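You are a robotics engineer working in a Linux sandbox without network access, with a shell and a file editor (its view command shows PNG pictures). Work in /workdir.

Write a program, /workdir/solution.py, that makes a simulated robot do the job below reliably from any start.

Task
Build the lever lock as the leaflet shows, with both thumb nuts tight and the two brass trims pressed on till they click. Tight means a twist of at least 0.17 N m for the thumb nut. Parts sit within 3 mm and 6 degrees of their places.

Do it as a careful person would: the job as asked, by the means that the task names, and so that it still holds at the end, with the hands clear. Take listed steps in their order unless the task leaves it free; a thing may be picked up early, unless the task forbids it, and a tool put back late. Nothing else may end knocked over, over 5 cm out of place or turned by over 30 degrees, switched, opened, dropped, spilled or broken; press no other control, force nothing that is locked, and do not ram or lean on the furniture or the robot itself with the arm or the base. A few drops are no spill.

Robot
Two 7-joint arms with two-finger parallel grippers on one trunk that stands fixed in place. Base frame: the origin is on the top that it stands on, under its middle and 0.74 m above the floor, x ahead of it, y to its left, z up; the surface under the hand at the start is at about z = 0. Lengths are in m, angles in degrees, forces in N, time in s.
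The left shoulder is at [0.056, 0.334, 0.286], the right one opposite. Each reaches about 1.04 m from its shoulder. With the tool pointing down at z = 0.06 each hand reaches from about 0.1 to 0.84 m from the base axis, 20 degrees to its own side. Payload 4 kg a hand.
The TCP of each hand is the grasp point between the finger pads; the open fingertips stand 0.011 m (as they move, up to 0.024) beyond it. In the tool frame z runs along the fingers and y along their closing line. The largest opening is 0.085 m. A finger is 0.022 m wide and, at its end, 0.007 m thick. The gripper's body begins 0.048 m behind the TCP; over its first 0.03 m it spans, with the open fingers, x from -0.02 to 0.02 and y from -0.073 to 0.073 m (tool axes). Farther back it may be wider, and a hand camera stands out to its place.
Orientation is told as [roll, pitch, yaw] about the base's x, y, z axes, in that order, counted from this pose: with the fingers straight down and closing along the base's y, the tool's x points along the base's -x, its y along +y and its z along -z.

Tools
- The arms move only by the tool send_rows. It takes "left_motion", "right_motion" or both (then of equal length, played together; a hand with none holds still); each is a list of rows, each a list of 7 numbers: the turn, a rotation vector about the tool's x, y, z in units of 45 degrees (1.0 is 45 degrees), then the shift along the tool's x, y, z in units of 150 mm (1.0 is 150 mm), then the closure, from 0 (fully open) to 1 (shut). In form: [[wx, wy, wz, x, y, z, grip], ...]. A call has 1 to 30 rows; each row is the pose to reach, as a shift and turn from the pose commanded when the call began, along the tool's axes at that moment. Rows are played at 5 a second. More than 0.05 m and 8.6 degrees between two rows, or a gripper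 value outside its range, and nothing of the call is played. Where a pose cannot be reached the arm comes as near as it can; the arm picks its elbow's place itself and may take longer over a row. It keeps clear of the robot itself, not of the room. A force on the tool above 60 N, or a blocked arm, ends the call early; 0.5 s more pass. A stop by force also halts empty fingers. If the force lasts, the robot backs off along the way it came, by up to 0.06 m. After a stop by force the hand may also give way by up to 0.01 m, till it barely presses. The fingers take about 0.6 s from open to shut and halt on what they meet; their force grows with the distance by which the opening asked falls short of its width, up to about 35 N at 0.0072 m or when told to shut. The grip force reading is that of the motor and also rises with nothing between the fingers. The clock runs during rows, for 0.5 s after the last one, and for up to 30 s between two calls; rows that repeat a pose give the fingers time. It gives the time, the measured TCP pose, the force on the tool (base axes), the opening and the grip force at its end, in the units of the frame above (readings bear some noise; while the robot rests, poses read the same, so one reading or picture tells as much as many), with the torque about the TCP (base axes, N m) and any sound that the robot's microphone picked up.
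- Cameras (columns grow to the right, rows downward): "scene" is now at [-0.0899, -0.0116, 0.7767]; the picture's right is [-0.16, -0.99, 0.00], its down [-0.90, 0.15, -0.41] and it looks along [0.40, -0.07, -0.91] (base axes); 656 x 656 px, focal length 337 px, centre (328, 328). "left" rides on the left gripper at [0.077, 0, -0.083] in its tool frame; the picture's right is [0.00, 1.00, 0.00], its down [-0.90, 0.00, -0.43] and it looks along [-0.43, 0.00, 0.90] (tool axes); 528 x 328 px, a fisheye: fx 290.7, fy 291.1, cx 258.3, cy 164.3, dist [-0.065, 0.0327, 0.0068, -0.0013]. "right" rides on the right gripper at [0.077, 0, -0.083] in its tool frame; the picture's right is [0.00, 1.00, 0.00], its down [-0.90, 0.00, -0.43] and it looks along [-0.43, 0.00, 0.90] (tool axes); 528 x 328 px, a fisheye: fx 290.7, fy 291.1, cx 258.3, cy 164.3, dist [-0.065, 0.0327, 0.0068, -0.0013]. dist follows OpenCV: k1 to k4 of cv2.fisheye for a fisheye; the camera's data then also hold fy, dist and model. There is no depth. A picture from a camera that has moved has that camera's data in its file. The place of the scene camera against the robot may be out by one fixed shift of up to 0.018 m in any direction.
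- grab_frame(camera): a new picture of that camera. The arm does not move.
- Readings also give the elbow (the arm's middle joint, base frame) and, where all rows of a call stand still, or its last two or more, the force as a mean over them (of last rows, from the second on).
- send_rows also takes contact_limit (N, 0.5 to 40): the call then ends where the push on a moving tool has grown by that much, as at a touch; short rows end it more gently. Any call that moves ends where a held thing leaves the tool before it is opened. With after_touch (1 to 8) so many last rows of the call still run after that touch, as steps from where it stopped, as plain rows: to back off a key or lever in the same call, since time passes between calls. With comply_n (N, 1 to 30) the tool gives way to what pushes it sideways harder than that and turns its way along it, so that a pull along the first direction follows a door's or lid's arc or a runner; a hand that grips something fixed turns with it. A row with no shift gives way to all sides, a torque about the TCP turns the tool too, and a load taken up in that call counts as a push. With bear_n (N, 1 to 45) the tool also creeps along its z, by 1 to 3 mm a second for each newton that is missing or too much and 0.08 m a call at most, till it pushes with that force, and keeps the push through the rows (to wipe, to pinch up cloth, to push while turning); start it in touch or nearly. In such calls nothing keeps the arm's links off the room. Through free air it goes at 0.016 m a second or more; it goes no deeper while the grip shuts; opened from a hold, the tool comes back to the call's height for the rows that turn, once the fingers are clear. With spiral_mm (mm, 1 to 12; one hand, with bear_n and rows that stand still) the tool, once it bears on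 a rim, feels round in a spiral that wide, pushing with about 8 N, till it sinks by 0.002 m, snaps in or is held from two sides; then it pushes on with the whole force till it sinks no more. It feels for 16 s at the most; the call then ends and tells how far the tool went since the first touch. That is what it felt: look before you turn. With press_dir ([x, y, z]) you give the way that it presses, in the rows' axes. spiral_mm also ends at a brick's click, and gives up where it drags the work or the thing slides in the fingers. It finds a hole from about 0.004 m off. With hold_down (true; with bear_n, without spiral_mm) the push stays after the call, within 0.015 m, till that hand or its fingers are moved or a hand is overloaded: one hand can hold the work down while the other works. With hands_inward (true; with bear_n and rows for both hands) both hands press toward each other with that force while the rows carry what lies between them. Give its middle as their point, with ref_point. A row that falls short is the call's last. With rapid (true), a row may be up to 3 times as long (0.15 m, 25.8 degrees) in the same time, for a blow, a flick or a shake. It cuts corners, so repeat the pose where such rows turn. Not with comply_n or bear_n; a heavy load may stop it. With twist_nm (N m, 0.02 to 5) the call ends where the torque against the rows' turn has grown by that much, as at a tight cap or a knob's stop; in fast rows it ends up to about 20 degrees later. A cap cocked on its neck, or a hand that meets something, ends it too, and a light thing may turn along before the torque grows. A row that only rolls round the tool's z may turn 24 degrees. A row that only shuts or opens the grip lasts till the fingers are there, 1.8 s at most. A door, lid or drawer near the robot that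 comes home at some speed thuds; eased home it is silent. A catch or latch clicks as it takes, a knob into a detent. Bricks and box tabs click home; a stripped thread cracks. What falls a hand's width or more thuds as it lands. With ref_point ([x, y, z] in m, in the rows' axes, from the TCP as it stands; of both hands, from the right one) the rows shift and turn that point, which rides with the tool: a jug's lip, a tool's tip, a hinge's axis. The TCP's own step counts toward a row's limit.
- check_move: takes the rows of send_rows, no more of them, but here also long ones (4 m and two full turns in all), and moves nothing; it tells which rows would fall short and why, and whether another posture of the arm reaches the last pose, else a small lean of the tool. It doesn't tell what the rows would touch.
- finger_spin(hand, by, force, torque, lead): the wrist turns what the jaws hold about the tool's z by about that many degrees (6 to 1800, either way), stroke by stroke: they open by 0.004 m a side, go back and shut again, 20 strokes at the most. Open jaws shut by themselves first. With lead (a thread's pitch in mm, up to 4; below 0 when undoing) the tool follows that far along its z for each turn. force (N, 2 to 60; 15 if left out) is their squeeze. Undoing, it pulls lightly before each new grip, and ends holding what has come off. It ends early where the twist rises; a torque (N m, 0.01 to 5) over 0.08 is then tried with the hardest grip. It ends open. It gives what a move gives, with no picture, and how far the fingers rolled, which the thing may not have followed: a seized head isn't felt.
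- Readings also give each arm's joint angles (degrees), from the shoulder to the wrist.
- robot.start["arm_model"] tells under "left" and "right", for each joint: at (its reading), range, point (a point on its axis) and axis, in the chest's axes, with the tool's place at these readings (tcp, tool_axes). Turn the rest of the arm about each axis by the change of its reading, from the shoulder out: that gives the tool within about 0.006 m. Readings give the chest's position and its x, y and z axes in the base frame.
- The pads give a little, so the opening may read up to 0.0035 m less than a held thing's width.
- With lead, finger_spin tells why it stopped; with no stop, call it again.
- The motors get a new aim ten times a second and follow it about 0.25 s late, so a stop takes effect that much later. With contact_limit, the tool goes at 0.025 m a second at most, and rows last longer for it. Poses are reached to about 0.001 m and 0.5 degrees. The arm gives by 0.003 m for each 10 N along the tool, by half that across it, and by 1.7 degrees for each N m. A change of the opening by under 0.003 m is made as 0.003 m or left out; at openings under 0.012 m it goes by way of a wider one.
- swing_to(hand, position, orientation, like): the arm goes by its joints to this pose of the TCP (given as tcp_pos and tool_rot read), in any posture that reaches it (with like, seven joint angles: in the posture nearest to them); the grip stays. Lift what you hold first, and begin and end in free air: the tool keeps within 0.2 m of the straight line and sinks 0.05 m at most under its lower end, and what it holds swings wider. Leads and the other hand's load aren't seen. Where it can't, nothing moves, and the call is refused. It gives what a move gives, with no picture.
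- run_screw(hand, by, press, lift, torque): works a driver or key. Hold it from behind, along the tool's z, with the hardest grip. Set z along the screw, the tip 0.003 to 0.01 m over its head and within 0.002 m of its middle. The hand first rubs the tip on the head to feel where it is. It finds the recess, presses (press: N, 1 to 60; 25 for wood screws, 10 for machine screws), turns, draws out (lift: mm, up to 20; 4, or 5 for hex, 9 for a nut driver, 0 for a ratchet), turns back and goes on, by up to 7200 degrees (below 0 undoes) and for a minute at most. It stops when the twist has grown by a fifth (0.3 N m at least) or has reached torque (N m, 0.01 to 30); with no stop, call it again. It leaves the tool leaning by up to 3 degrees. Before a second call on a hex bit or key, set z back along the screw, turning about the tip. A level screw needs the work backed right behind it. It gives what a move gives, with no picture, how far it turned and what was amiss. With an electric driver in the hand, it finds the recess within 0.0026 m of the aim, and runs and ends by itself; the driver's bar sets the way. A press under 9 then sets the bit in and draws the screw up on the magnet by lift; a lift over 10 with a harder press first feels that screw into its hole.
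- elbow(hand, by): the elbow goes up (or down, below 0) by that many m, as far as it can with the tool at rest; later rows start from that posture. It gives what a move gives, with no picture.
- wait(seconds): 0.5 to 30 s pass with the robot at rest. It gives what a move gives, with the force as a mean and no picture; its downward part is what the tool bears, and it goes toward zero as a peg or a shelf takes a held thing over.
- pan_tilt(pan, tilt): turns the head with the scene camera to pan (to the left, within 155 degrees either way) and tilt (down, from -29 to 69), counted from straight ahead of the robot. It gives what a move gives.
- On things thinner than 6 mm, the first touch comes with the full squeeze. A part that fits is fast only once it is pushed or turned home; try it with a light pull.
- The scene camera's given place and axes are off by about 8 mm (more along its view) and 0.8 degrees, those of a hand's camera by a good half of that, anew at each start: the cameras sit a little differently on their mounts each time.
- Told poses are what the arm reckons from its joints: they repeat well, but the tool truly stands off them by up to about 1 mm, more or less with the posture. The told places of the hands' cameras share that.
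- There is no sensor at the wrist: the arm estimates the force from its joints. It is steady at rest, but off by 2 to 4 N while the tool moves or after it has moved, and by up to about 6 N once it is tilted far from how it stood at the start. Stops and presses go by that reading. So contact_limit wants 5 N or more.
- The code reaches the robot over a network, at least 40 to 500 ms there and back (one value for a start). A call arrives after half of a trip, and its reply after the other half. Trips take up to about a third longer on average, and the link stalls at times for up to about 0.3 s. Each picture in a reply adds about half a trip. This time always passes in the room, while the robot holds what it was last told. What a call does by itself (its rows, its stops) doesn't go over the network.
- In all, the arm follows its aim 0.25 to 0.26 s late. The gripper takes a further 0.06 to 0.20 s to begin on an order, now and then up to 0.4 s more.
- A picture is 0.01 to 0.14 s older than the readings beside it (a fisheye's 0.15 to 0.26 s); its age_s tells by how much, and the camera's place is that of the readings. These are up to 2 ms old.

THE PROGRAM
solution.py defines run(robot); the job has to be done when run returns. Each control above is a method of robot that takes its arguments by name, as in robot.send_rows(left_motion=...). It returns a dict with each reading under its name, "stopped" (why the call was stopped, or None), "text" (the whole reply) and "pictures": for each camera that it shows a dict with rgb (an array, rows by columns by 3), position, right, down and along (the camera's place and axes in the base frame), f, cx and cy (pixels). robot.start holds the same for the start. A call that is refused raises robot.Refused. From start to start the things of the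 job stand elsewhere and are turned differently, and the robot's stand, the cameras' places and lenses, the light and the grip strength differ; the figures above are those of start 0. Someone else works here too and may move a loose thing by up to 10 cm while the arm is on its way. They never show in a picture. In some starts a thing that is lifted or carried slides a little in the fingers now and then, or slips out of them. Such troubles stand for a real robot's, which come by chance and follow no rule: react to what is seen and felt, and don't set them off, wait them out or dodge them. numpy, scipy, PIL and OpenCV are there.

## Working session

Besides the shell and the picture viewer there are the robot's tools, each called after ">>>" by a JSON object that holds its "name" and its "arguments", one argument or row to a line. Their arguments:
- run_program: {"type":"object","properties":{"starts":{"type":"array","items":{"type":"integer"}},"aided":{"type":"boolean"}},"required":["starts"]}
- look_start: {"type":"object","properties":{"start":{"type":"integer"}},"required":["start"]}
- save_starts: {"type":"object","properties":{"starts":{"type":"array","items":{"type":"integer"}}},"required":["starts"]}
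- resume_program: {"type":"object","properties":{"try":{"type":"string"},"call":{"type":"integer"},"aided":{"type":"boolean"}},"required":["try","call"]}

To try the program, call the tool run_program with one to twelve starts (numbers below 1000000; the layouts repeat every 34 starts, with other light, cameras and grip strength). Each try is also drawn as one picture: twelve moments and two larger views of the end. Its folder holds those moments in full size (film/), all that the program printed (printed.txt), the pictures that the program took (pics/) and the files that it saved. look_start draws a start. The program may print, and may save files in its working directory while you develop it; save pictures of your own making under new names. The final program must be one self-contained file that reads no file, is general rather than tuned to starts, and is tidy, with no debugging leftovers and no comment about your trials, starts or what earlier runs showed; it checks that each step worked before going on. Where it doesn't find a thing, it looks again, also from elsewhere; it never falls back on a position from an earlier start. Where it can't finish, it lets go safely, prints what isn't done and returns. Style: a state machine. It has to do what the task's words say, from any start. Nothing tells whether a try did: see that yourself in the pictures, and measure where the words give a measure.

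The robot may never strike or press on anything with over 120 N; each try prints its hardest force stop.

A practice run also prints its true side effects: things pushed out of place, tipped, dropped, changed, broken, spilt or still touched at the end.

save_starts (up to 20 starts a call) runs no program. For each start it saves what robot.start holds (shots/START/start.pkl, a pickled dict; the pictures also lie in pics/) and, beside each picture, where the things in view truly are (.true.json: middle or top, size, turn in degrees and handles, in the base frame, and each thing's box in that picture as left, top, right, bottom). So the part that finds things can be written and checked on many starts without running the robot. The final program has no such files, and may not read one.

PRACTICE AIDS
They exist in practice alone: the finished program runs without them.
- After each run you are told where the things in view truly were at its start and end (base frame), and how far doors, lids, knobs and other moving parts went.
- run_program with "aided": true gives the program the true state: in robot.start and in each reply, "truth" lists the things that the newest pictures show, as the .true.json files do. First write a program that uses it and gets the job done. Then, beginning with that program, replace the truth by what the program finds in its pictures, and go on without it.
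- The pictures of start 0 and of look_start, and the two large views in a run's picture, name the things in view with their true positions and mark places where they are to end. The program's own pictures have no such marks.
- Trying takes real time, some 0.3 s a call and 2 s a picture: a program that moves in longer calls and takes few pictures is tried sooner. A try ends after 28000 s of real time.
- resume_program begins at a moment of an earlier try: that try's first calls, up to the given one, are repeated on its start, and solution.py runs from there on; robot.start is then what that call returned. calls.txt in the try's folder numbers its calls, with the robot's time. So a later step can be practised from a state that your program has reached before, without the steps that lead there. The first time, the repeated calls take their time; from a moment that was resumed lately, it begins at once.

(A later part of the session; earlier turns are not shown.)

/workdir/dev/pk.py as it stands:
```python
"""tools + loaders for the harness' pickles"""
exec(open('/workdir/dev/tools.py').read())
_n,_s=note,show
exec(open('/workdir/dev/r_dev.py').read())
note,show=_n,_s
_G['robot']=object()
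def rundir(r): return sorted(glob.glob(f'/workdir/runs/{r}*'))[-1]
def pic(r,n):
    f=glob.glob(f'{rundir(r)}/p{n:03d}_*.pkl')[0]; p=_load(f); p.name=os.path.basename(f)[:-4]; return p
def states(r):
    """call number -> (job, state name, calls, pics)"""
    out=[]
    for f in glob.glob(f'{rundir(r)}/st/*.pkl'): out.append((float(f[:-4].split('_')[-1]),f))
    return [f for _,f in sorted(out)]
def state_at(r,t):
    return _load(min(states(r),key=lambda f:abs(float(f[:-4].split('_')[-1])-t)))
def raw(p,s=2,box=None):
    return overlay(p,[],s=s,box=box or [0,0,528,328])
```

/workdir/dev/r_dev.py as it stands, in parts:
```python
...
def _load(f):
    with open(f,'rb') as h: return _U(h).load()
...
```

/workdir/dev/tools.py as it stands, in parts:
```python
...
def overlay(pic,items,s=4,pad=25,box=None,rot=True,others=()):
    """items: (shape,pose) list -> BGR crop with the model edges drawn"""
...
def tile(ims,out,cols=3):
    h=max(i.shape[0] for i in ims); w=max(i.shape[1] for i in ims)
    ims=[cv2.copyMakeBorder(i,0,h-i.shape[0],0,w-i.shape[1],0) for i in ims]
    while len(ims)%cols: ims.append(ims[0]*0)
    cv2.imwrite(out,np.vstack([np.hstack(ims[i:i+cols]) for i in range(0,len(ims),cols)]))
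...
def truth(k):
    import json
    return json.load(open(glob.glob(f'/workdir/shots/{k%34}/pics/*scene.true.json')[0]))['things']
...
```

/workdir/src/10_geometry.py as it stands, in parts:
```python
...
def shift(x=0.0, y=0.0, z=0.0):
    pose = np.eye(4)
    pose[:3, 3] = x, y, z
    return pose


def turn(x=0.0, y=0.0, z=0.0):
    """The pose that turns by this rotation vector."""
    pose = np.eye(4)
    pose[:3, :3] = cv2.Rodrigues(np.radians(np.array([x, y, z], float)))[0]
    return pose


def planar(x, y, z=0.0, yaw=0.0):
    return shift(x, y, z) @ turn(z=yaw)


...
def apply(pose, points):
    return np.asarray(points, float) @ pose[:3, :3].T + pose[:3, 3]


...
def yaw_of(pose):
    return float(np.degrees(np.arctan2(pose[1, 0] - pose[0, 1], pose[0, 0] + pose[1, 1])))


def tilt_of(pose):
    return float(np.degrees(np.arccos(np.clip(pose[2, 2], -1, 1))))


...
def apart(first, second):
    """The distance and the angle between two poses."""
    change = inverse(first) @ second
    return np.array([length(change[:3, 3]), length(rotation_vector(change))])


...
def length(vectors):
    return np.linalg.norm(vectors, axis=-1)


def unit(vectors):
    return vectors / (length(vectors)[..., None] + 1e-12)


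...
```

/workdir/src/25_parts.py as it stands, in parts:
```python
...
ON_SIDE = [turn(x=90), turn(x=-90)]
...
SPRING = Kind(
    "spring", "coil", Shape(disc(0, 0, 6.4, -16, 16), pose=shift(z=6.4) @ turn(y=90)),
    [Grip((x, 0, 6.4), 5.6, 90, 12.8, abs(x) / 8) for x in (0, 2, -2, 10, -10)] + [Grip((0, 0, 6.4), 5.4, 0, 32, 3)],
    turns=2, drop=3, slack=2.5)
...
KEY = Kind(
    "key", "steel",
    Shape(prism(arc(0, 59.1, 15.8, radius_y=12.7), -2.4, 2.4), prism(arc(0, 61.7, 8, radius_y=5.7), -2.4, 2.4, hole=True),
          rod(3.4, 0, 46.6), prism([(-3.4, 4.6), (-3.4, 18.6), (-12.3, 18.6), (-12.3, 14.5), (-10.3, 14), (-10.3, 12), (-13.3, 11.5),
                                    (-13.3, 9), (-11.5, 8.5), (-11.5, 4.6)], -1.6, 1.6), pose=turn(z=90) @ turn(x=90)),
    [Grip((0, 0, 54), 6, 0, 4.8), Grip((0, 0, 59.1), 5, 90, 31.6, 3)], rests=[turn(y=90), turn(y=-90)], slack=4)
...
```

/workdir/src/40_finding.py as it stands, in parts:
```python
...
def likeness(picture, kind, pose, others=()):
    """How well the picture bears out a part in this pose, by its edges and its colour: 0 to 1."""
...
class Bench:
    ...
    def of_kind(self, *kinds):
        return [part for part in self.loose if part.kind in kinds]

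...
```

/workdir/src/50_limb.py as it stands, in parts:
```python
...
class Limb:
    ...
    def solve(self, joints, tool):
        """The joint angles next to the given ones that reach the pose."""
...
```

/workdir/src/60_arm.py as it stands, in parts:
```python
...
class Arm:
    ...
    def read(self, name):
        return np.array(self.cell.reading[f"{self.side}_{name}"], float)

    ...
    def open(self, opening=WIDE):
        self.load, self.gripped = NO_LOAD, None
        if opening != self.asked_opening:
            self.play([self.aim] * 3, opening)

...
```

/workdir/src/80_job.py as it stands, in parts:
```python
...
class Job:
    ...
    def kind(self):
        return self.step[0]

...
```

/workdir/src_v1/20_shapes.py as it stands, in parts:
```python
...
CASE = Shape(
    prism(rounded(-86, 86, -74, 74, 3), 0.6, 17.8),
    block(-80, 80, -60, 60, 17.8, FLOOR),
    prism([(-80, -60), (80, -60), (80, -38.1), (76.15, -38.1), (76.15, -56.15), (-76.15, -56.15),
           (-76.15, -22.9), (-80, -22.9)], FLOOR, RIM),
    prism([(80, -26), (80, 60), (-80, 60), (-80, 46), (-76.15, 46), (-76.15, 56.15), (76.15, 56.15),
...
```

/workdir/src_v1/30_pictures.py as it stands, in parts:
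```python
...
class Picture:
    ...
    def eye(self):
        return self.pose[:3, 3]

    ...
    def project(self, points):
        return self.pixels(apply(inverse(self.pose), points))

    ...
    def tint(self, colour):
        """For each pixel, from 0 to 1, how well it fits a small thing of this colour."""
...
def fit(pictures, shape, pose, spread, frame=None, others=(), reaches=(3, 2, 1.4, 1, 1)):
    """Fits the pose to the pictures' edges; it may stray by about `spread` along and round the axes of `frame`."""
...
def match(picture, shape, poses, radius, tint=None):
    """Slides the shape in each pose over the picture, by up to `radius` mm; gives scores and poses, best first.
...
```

```bash
cd /workdir && cat > dev/q1.py <<'E'
exec(open('/workdir/dev/pk.py').read())
r='026_start137'; ims=[]
print([ (t['name'],t) for t in truth(137) if 'spring' in t['name']])
for n,t in ((5,77),(6,102),(7,121),(9,148),(10,171),(19,370)):
    job,name,c,p=state_at(r,t+1)
    P=pic(r,n); sp=job.bench.of_kind(SPRING)[0]
    print(n,sp.middle,yaw_of(sp.pose),P.eye)
    ims.append(overlay(P,[(SPRING.shape,sp.pose)],s=3,pad=(80,70)))
tile(ims,'v/a.png',3)
E
OMP_NUM_THREADS=1 python dev/q1.py
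```

```text
[('latch spring', {'name': 'latch spring', 'centre': [0.478, -0.27, 0.007], 'size': [0.032, 0.013, 0.013], 'yaw': 39.0, 'tilt': 153, 'foot_top_z': [-0.002, 0.015]})]
5 [ 479.05 -269.9     6.4 ] 40.46667031018008 [ 451.57 -295.83  185.52]
6 [ 477.93 -270.9     6.4 ] 35.90885478216085 [ 498.9  -184.4   160.08]Traceback (most recent call last):
  File "/workdir/dev/q1.py", line 6, in <module>
    P=pic(r,n); sp=job.bench.of_kind(SPRING)[0]
                   ~~~~~~~~~~~~~~~~~~~~~~~~~^^^
IndexError: list index out of range
```

View /workdir/v/a.png

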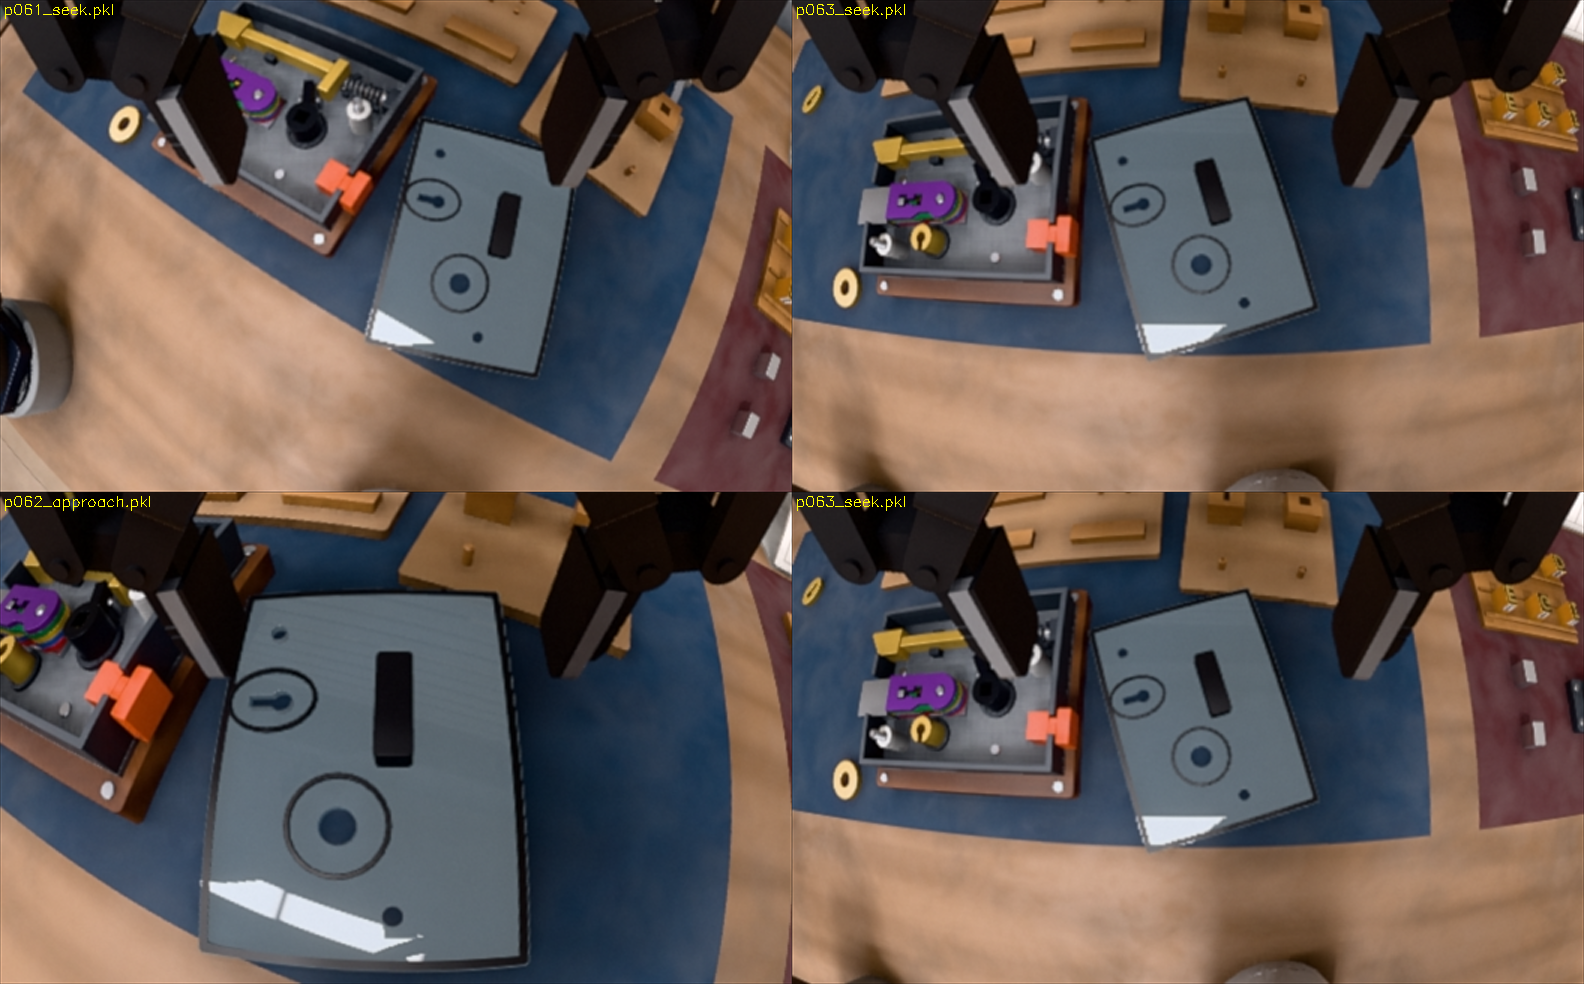

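```bash
cd /workdir && cat > dev/q1.py <<'E'
exec(open('/workdir/dev/pk.py').read())
r='026_start137'; ims=[]
T=planar(478,-270,0,39)@SPRING.rests[0]
for n in (5,6,7,9,10,19):
    P=pic(r,n)
    ims.append(overlay(P,[(SPRING.shape,T)],s=3,pad=(80,70)))
tile(ims,'v/a.png',3)
E
OMP_NUM_THREADS=1 python dev/q1.py
```

```text
(no output)
```

View /workdir/v/a.png

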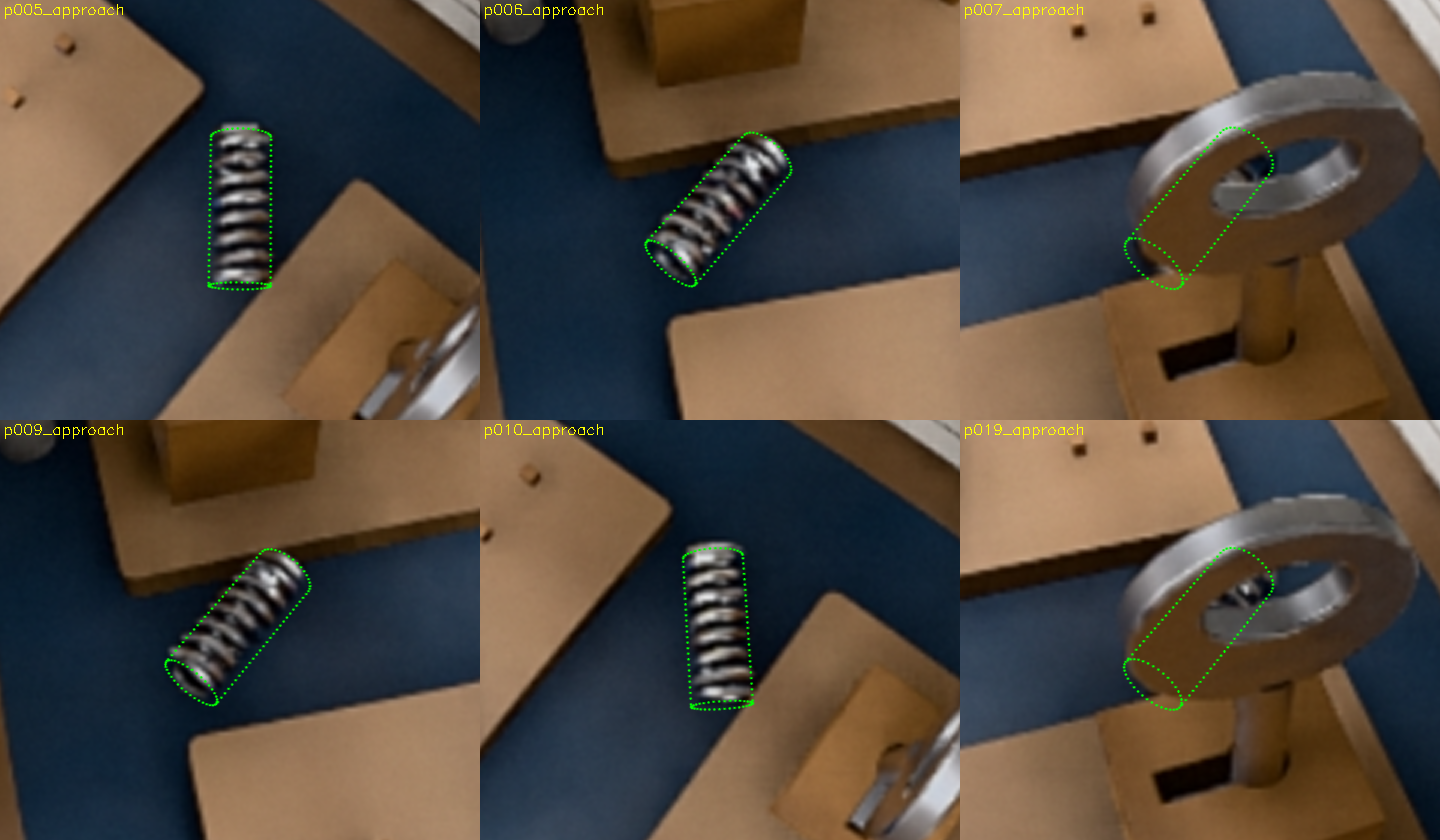

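```bash
cd /workdir && cat dev/r_drop.py; sed -n 60,100p dev/tools.py; cat > dev/q1.py <<'E'
exec(open('/workdir/dev/pk.py').read())
for k in (6,12,25,28):
  for f in sorted(glob.glob(f'/workdir/runs/023_start{k}/drop*.pkl')):
    d=_load(f); print(k,os.path.basename(f),d['kind'].name if hasattr(d['kind'],'name') else d['kind'],np.round(d['lost']),np.round(d['where']),[(t.get('centre'),t.get('tilt')) for t in d['true']] if isinstance(d['true'],list) else d['true'] and (d['true'].get('centre'),d['true'].get('tilt')),len(d['pics']))
E
OMP_NUM_THREADS=1 python dev/q1.py | cut -c1-150
```

```text
def _viewing(job):
    arm, cell = job.arm, job.cell
    other = cell.other(arm); s = 1 if arm.side == 'left' else -1
    def facing(p, sign, roll):
        return shift(*p) @ turn(x=-90 * sign) @ turn(z=roll)
    def go(a, tools):
        for t in tools:
            try:
                cell.travel(a, [t]); return True
            except NoWay as e: note('noway', e)
    x = 380
    go(arm, [planar(x, s * 260, 330, yaw) @ DOWN for yaw in (0, 180)])
    if not go(other, [facing((x, -s * 70, 300), s, r) for r in (-90 * s, 90 * s, 0, 180)]): return
    other.open()
    tips = other.aim
    for k, tools in enumerate(([planar(x, s * 70, 350, yaw) @ DOWN for yaw in (0, 180)], [planar(x, s * 70, 350, yaw) @ DOWN for yaw in (90, -90)],
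                               [facing((x, s * 110, 300), -s, r) for r in (90 * s, -90 * s, 0, 180)])):
        if go(arm, tools):
            p = other.look(); _dump((p, arm.tool @ job.plan.held, job.kind.name), 'view_%s_%d.pkl' % (job.kind.name.replace(' ', ''), k))

def _experiment(robot):
    start = int(os.getcwd().split('start')[-1]); rng = np.random.default_rng(start)
    job = Job(robot); _G['job'] = job
    state = job.find_case
    while state != job.choose: state = state()
    bench = job.bench
    view = start in (28,)
    order = ([KEY, NUT, OVAL_TRIM, ROUND_TRIM, FOLLOWER, KNOB] if view else
             [LEVERS[0], KEY, NUT, BARREL, LEVERS[1], FOLLOWER, SNIB, LEVERS[2], OVAL_TRIM, LATCH, SLEEVE, LEVERS[3], KNOB, DEAD_BOLT, ROUND_TRIM, SPRING, LEVERS[4], NUT, COVER])
    places = dict(STEPS); done = []
    for n, kind in enumerate(order):
        Job.step = property(lambda self: (kind, places[kind]))
        job.tries.clear(); job.lost = None
        try:
            state = job.choose
            while state != job.carry: state = state()
            arm = job.arm
            if view: _viewing(job)
            where = 'bench' if view else ('here', 'case', 'bench')[(n + start) % 3] if kind not in LEVERS + [KEY] else ('here', 'case', 'here')[(n + start) % 3]
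            spot = {'here': job.part.middle + np.r_[rng.normal(0, 8, 2), 0], 'bench': job.planner.free_spots(job.part)[0],
                    'case': apply(bench.case, [rng.uniform(-60, 60), rng.uniform(-45, 45), 0])}[where]
            for _ in range(30):
                tool = planar(*spot[:2], 0, rng.uniform(-180, 180) if where != 'here' else 0) @ turn(*rng.normal(0, 14, 2), 0) @ shift(*-job.plan.take.tool[:3, 3]) @ job.plan.take.tool
                tool = raised(tool, arm.load)
                if job.cell.room.stance(arm.limb, [tool]): break
            job.cell.travel(arm, [tool])
            if where != 'case': arm.move(shift(z=-rng.uniform(10, 45)) @ tool, step=15)
            lost = arm.tool @ job.plan.held
            arm.load, arm.gripped = NO_LOAD, None
            arm.play([arm.aim] * 6, arm.opening + 12)
        except Slipped as e:
            note('real slip', e); where = 'slip'; lost = job.arm.tool @ job.plan.held
        except (Trouble, Stuck) as e:
            note('skip', kind.name, e)
            if job.arm.gripped: job.arm.open()
            continue
        bench.loose.remove(job.part); job.arm.rise()
        spots = bench.spots(); pics = []; truths = []
        def look(spots, h, avoid=()):
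            try: p, _ = job.lookout.look(spots, h, avoid, sight=1.9 * h + 30)
            except NoWay as e: note('no look', e); return
            pics.append(p); truths.append(_G['last'].get('truth'))
        look(spots[length((spots - lost[:3, 3])[:, :2]) < 130], 190)
        names = {LATCH: 'latch bolt', SPRING: 'latch spring', FOLLOWER: 'latch follower', SNIB: 'snib slide', SLEEVE: 'spacer sleeve', COVER: 'clear lock plate', KNOB: 'spindle knob', KEY: 'lever key', ROUND_TRIM: 'rose', OVAL_TRIM: 'shield'}
        name = names.get(kind, kind.name)
        things = truths[0]['things'] if isinstance(truths[0], dict) else truths[0]
        cands = [t for t in things or [] if name in t['name']]
        t = min(cands, key=lambda t: length(np.array(t['centre']) * 1000 - lost[:3, 3]), default=None)
        at = np.array(t['centre']) * 1000 if t else np.r_[lost[:2, 3], 20]
        note('drop', kind.name, where, 'from', lost[:3, 3], 'moved', length((at - apply(lost, kind.middle))[:2]), t and (t['centre'], t['yaw'], t['tilt']))
        if length(at[:2]) < 1000 and at[2] > -20:
            for k in range(2): look(at + grid((-25, 0, 25), (-25, 0, 25), 0), 130, [p.eye for p in pics[1:]])
        _dump(dict(pics=pics, truths=truths, true=t, kind=kind, lost=lost, where=where, bench=bench), 'drop%02d.pkl' % n)
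        if t: bench.refuted.clear()

def run(robot):
    _G['robot'] = robot
    try: _experiment(robot)
    except Exception: note(traceback.format_exc()); print(traceback.format_exc()[-900:])
def true_poses(k,things=None):
    out=[]
    for t in things or truth(k):
        if t['name'] not in NAMES: print('unknown',t); continue
        K=NAMES[t['name']]
        out.append((K,planar(*np.array(t['centre'])*1000,t['yaw'])@turn(y=0 if K is SPRING else t["tilt"])@shift(*-K.middle),t['tilt']))
    return out

def room_of(k,C):
    s=pickle.load(open(f'/workdir/shots/{k%34}/start.pkl','rb'))
    return Room(C,[Limb(s['arm_model'][h],np.array(s['chest position'])) for h in ('left','right')])

def note(*a): pass
def show(*a): passTraceback (most recent call last):
  File "/workdir/dev/q1.py", line 4, in <module>
    d=_load(f); print(k,os.path.basename(f),d['kind'].name if hasattr(d['kind'],'name') else d['kind'],np.round(d['lost']),np.round(d['where']),[(t.get('centre'),t.get('tilt')) for t in d['true']] if isinstance(d['true'],list) else d['true'] and (d['true'].get('centre'),d['true'].get('tilt')),len(d['pics']))
                                                                                                                           ~~~~~~~~^^^^^^^^^^^^
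    return _wrapfunc(a, 'round', decimals=decimals, out=out)
    return _wrapit(obj, method, *args, **kwds)
    result = getattr(arr, method)(*args, **kwds)
TypeError: ufunc 'rint' not supported for the input types, and the inputs could not be safely coerced to any supported types according to the casting rule ''safe''
```

```bash
cd /workdir && cat > dev/q1.py <<'E'
exec(open('/workdir/dev/pk.py').read())
ims=[]
for k in (6,12,25):
  for f in sorted(glob.glob(f'/workdir/runs/023_start{k}/drop*.pkl')):
    d=_load(f); t=d['true']
    if not t or len(d['pics'])<3: print(k,f[-10:],d['kind'].name,d['where'],'none',len(d['pics'])); continue
    c=np.array(t['centre'])*1000
    print(k,f[-6:-4],d['kind'].name,d['where'],'from z',d['lost'][2,3].round(),'moved',length((c-apply(d['lost'],d['kind'].middle))[:2]).round(),'z',c[2],'tilt',t['tilt'])
    p=d['pics'][1]; q=p.project(c).astype(int); p.name=f'{k} {f[-6:-4]} {d["kind"].name}'
    ims.append(overlay(p,[],s=1.2,box=[q[0]-90,q[1]-75,q[0]+90,q[1]+75]))
tile(ims,'v/a.png',8)
E
OMP_NUM_THREADS=1 python dev/q1.py | cut -c1-150
```

```text
6 00 red lever here from z 100.0 moved 20.0 z 7.0 tilt 26
6 01 key case from z 122.0 moved 45.0 z 29.0 tilt 97
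6 drop02.pkl thumb nut slip none 3
6 03 key barrel here from z 82.0 moved 47.0 z 9.0 tilt 90
6 04 blue lever case from z 121.0 moved 9.0 z 29.0 tilt 11
6 06 snib here from z 80.0 moved 35.0 z 14.0 tilt 90
6 07 yellow lever case from z 123.0 moved 13.0 z 29.0 tilt 9
6 drop08.pkl oval trim bench none 3
6 09 latch bolt here from z 95.0 moved 14.0 z 8.0 tilt 179
6 10 sleeve case from z 118.0 moved 22.0 z 35.0 tilt 180
6 11 green lever here from z 91.0 moved 4.0 z 18.0 tilt 0
6 12 knob here from z 92.0 moved 43.0 z 12.0 tilt 76
6 13 dead bolt case from z 121.0 moved 133.0 z 12.0 tilt 0
6 drop14.pkl round trim bench none 3
6 15 spring here from z 80.0 moved 264.0 z 7.0 tilt 0
6 16 purple lever case from z 125.0 moved 41.0 z 35.0 tilt 90
6 drop17.pkl thumb nut bench none 3
6 18 clear plate here from z 117.0 moved 4.0 z 9.0 tilt 0
12 00 red lever here from z 106.0 moved 32.0 z 2.0 tilt 180
12 01 key case from z 125.0 moved 22.0 z 42.0 tilt 119
12 drop03.pkl key barrel here none 3
12 drop04.pkl blue lever case none 3
12 drop07.pkl yellow lever case none 3
12 drop08.pkl oval trim bench none 3
12 drop09.pkl latch bolt here none 3
12 drop10.pkl sleeve case none 3
12 drop11.pkl green lever here none 3
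12 drop12.pkl knob here none 3
12 drop13.pkl dead bolt case none 3
12 drop14.pkl round trim slip none 3
12 drop15.pkl spring here none 3
12 drop17.pkl thumb nut bench none 3
12 drop18.pkl clear plate here none 3
25 01 key here from z 84.0 moved 49.0 z 3.0 tilt 90
25 drop02.pkl thumb nut here none 3
```

View /workdir/v/a.png

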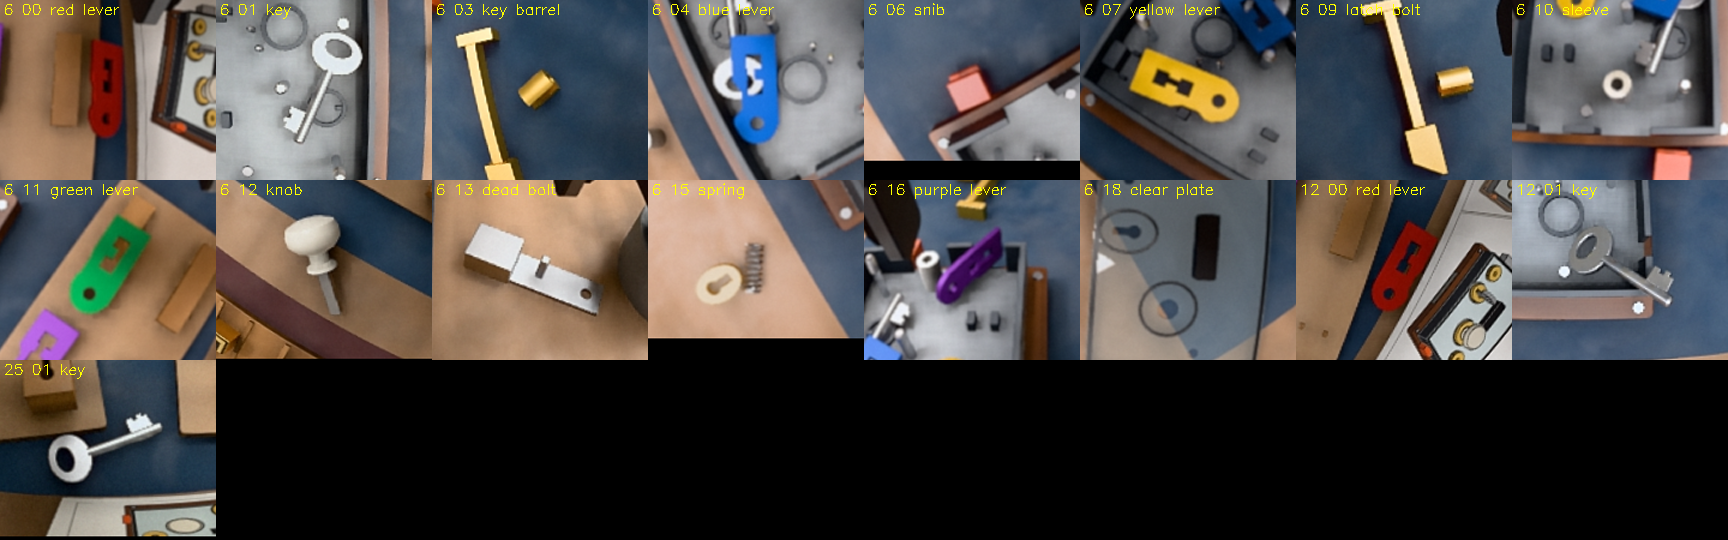

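```bash
cd /workdir && cp -r src src_v2 && cat > dev/ex1.py <<'E'
def sides(kind):
    """The part's attitudes with each of its axes upright in turn, but for those that look the same."""
    kept = []
    for attitude in (np.eye(4), turn(x=180), *ON_SIDE, turn(y=90), turn(y=-90)):
        if all((old @ twin)[2, :3] @ attitude[2, :3] < 0.9 for old in kept for twin in kind.twins):
            kept.append(attitude)
    return kept


def meet(pictures, kind, pose, radius):
    """Slides the part over each picture and puts it where the lines of sight meet; gives a score and that pose."""
    middle = apply(pose, kind.shape.points.mean(0))
    scores, across, points = [], [], []
    for picture in pictures:
        score, moved = (match(picture, kind.shape, [pose], radius, None if kind is KEY else picture.tint(kind.colour)) or [(0, pose)])[0]
        points.append(middle + (moved - pose)[:3, 3])
        ray = unit(points[-1] - picture.eye)
        scores.append(score)
        across.append(np.eye(3) - np.outer(ray, ray))
    point = np.linalg.solve(sum(across) + 0.002 * np.eye(3), sum((a + 0.002 / len(points) * np.eye(3)) @ p for a, p in zip(across, points)))
    miss = max(length(a @ (point - p)) for a, p in zip(across, points))
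    return np.mean(scores) - 0.04 * max(0, miss - 1), shift(*(point - middle)) @ pose


def work_out(pictures, kind, point, radius, others, tries=6):
    """The likeliest poses of a part that lies anyhow within `radius` of the point."""
    step = np.clip(400 / kind.radius, 8, 20)
    starts = [meet(pictures, kind, planar(*point, yaw) @ side @ shift(*-kind.middle), radius) for side in sides(kind)
              for yaw in np.arange(0, 360 / (kind.turns if abs(side[2, 2]) > 0.9 else 1), step)]
    found, begun = [], []
    for _, pose in sorted(starts, key=lambda start: -start[0]):
        if any(apart(pose @ twin, old)[1] < 35 for old in begun for twin in kind.twins):
            continue
        begun.append(pose)
        best = meet(pictures, kind, pose, 5)
        for angle in (24, 16, 10, 6):
            for axis in np.eye(3):
                best = max(best, *(meet(pictures, kind, best[1] @ shift(*kind.middle) @ turn(*axis * sign * angle) @ shift(*-kind.middle), 4)
                                   for sign in (1, -1)), key=lambda item: item[0])
        pose = best[1]
        for _ in range(2):
            pose = fit(pictures, kind.shape, pose, [3, 3, 3, 6, 6, 6], shift(*apply(pose, kind.middle)), others)
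        found.append((best[0], pose))
        if len(found) == tries:
            break
    return found
E
cat > dev/t_ex.py <<'E'
exec(open('/workdir/dev/pk.py').read())
exec(open('/workdir/dev/ex1.py').read())
ims=[]; rng=np.random.default_rng(0)
for k in (6,12,25):
  for f in sorted(glob.glob(f'/workdir/runs/023_start{k}/drop*.pkl')):
    d=_load(f); t=d['true']; K=d['kind']
    if not t or len(d['pics'])<3: continue
    c=np.array(t['centre'])*1000; P=d['pics'][1:3]; others=[(CASE,d['bench'].case)]
    t0=time.time(); F=work_out(P,K,c+rng.normal(0,5,3),min(K.radius,25)+5,others)
    R=sorted([(np.mean([likeness(p,K,T,others) for p in P]),s,T) for s,T in F],key=lambda x:-x[0])
    T=R[0][2]
    print(k,f[-6:-4],K.name,'%.1fs'%(time.time()-t0),'err',(apply(T,K.middle)-c).round(1),'tilt',t['tilt'],'|',' '.join('%.2f/%.2f/%d'%(w,s,tilt_of(T)) for w,s,T in R[:4]),flush=True)
    for p in P:
      q=p.project(c).astype(int); p.name=f'{k} {f[-6:-4]} {K.name}'
      ims.append(overlay(p,[(K.shape,T)],s=1.4,box=[q[0]-80,q[1]-70,q[0]+80,q[1]+70],others=others))
tile(ims,'v/a.png',8)
E
OMP_NUM_THREADS=1 python dev/t_ex.py | cut -c1-170
```

```text
6 00 red lever 3.2s err [-0.5 -0.3 -1.5] tilt 26 | 0.76/1.15/25 0.68/1.11/154 0.60/1.04/42 0.52/1.00/71
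6 01 key 2.1s err [ 0.3 -0.2  2.1] tilt 97 | 0.96/0.53/92 0.77/0.45/90 0.55/0.56/76 0.53/0.50/33
6 03 key barrel 1.8s err [ 1.1 -0.1 -0.7] tilt 90 | 0.88/1.43/92 0.85/1.32/87 0.84/1.35/80 0.81/1.31/80
6 04 blue lever 3.4s err [-0.5 -0.2  0.1] tilt 11 | 0.78/1.19/10 0.65/0.93/168 0.45/0.72/101 0.44/0.61/3
6 06 snib 1.8s err [-1.   1.8 -0.6] tilt 90 | 0.64/1.07/92 0.61/1.20/91 0.60/1.07/87 0.57/1.04/87
6 07 yellow lever 3.4s err [-0.5  0.1 -0.6] tilt 9 | 0.75/1.10/9 0.67/1.06/170 0.48/0.88/159 0.33/0.50/149
6 09 latch bolt 4.8s err [-0.5  0.6  1.5] tilt 179 | 0.80/1.26/173 0.69/1.09/6 0.55/0.98/87 0.53/0.86/172
6 10 sleeve 1.2s err [ 0.4 -7.8  6.6] tilt 180 | 0.45/0.95/42 0.34/0.65/50 0.34/0.79/93 0.32/0.70/137
6 11 green lever 3.1s err [-0.6  0.6  1.4] tilt 0 | 0.87/1.34/1 0.79/1.23/178 0.50/0.98/85 0.46/0.96/85
6 12 knob 2.2s err [-0.2 -0.7 -1.2] tilt 76 | 0.81/1.30/75 0.55/0.86/7 0.55/0.93/9 0.50/0.69/178
6 13 dead bolt 5.1s err [-0.3 -1.1 -1.1] tilt 0 | 0.74/1.20/0 0.62/0.95/148 0.58/1.00/179 0.51/0.73/19
6 15 spring 1.6s err [-0.8  1.1 -1.4] tilt 0 | 0.65/0.93/24 0.65/0.93/114 0.64/0.99/114 0.64/0.99/150
6 16 purple lever 3.5s err [ 0.1 -0.   0.3] tilt 90 | 0.66/0.95/90 0.63/0.93/89 0.60/1.00/106 0.56/0.99/73
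6 18 clear plate 4.9s err [-0.9 -0.4 -1.7] tilt 0 | 1.03/0.53/0 0.52/0.30/179 0.46/0.31/2 0.38/0.25/176
12 00 red lever 3.0s err [-0.2 -0.2  1.2] tilt 180 | 0.78/1.42/170 0.74/1.31/7 0.54/0.82/174 0.52/0.82/26
12 01 key 2.2s err [-27.2 -12.2  34.4] tilt 119 | 0.92/0.63/157 0.86/0.60/42 0.81/0.70/77 0.75/0.57/26
25 01 key 2.1s err [35.  26.9  1.1] tilt 90 | 0.80/0.61/97 0.76/0.75/90 0.66/0.54/8 0.66/0.71/79
```

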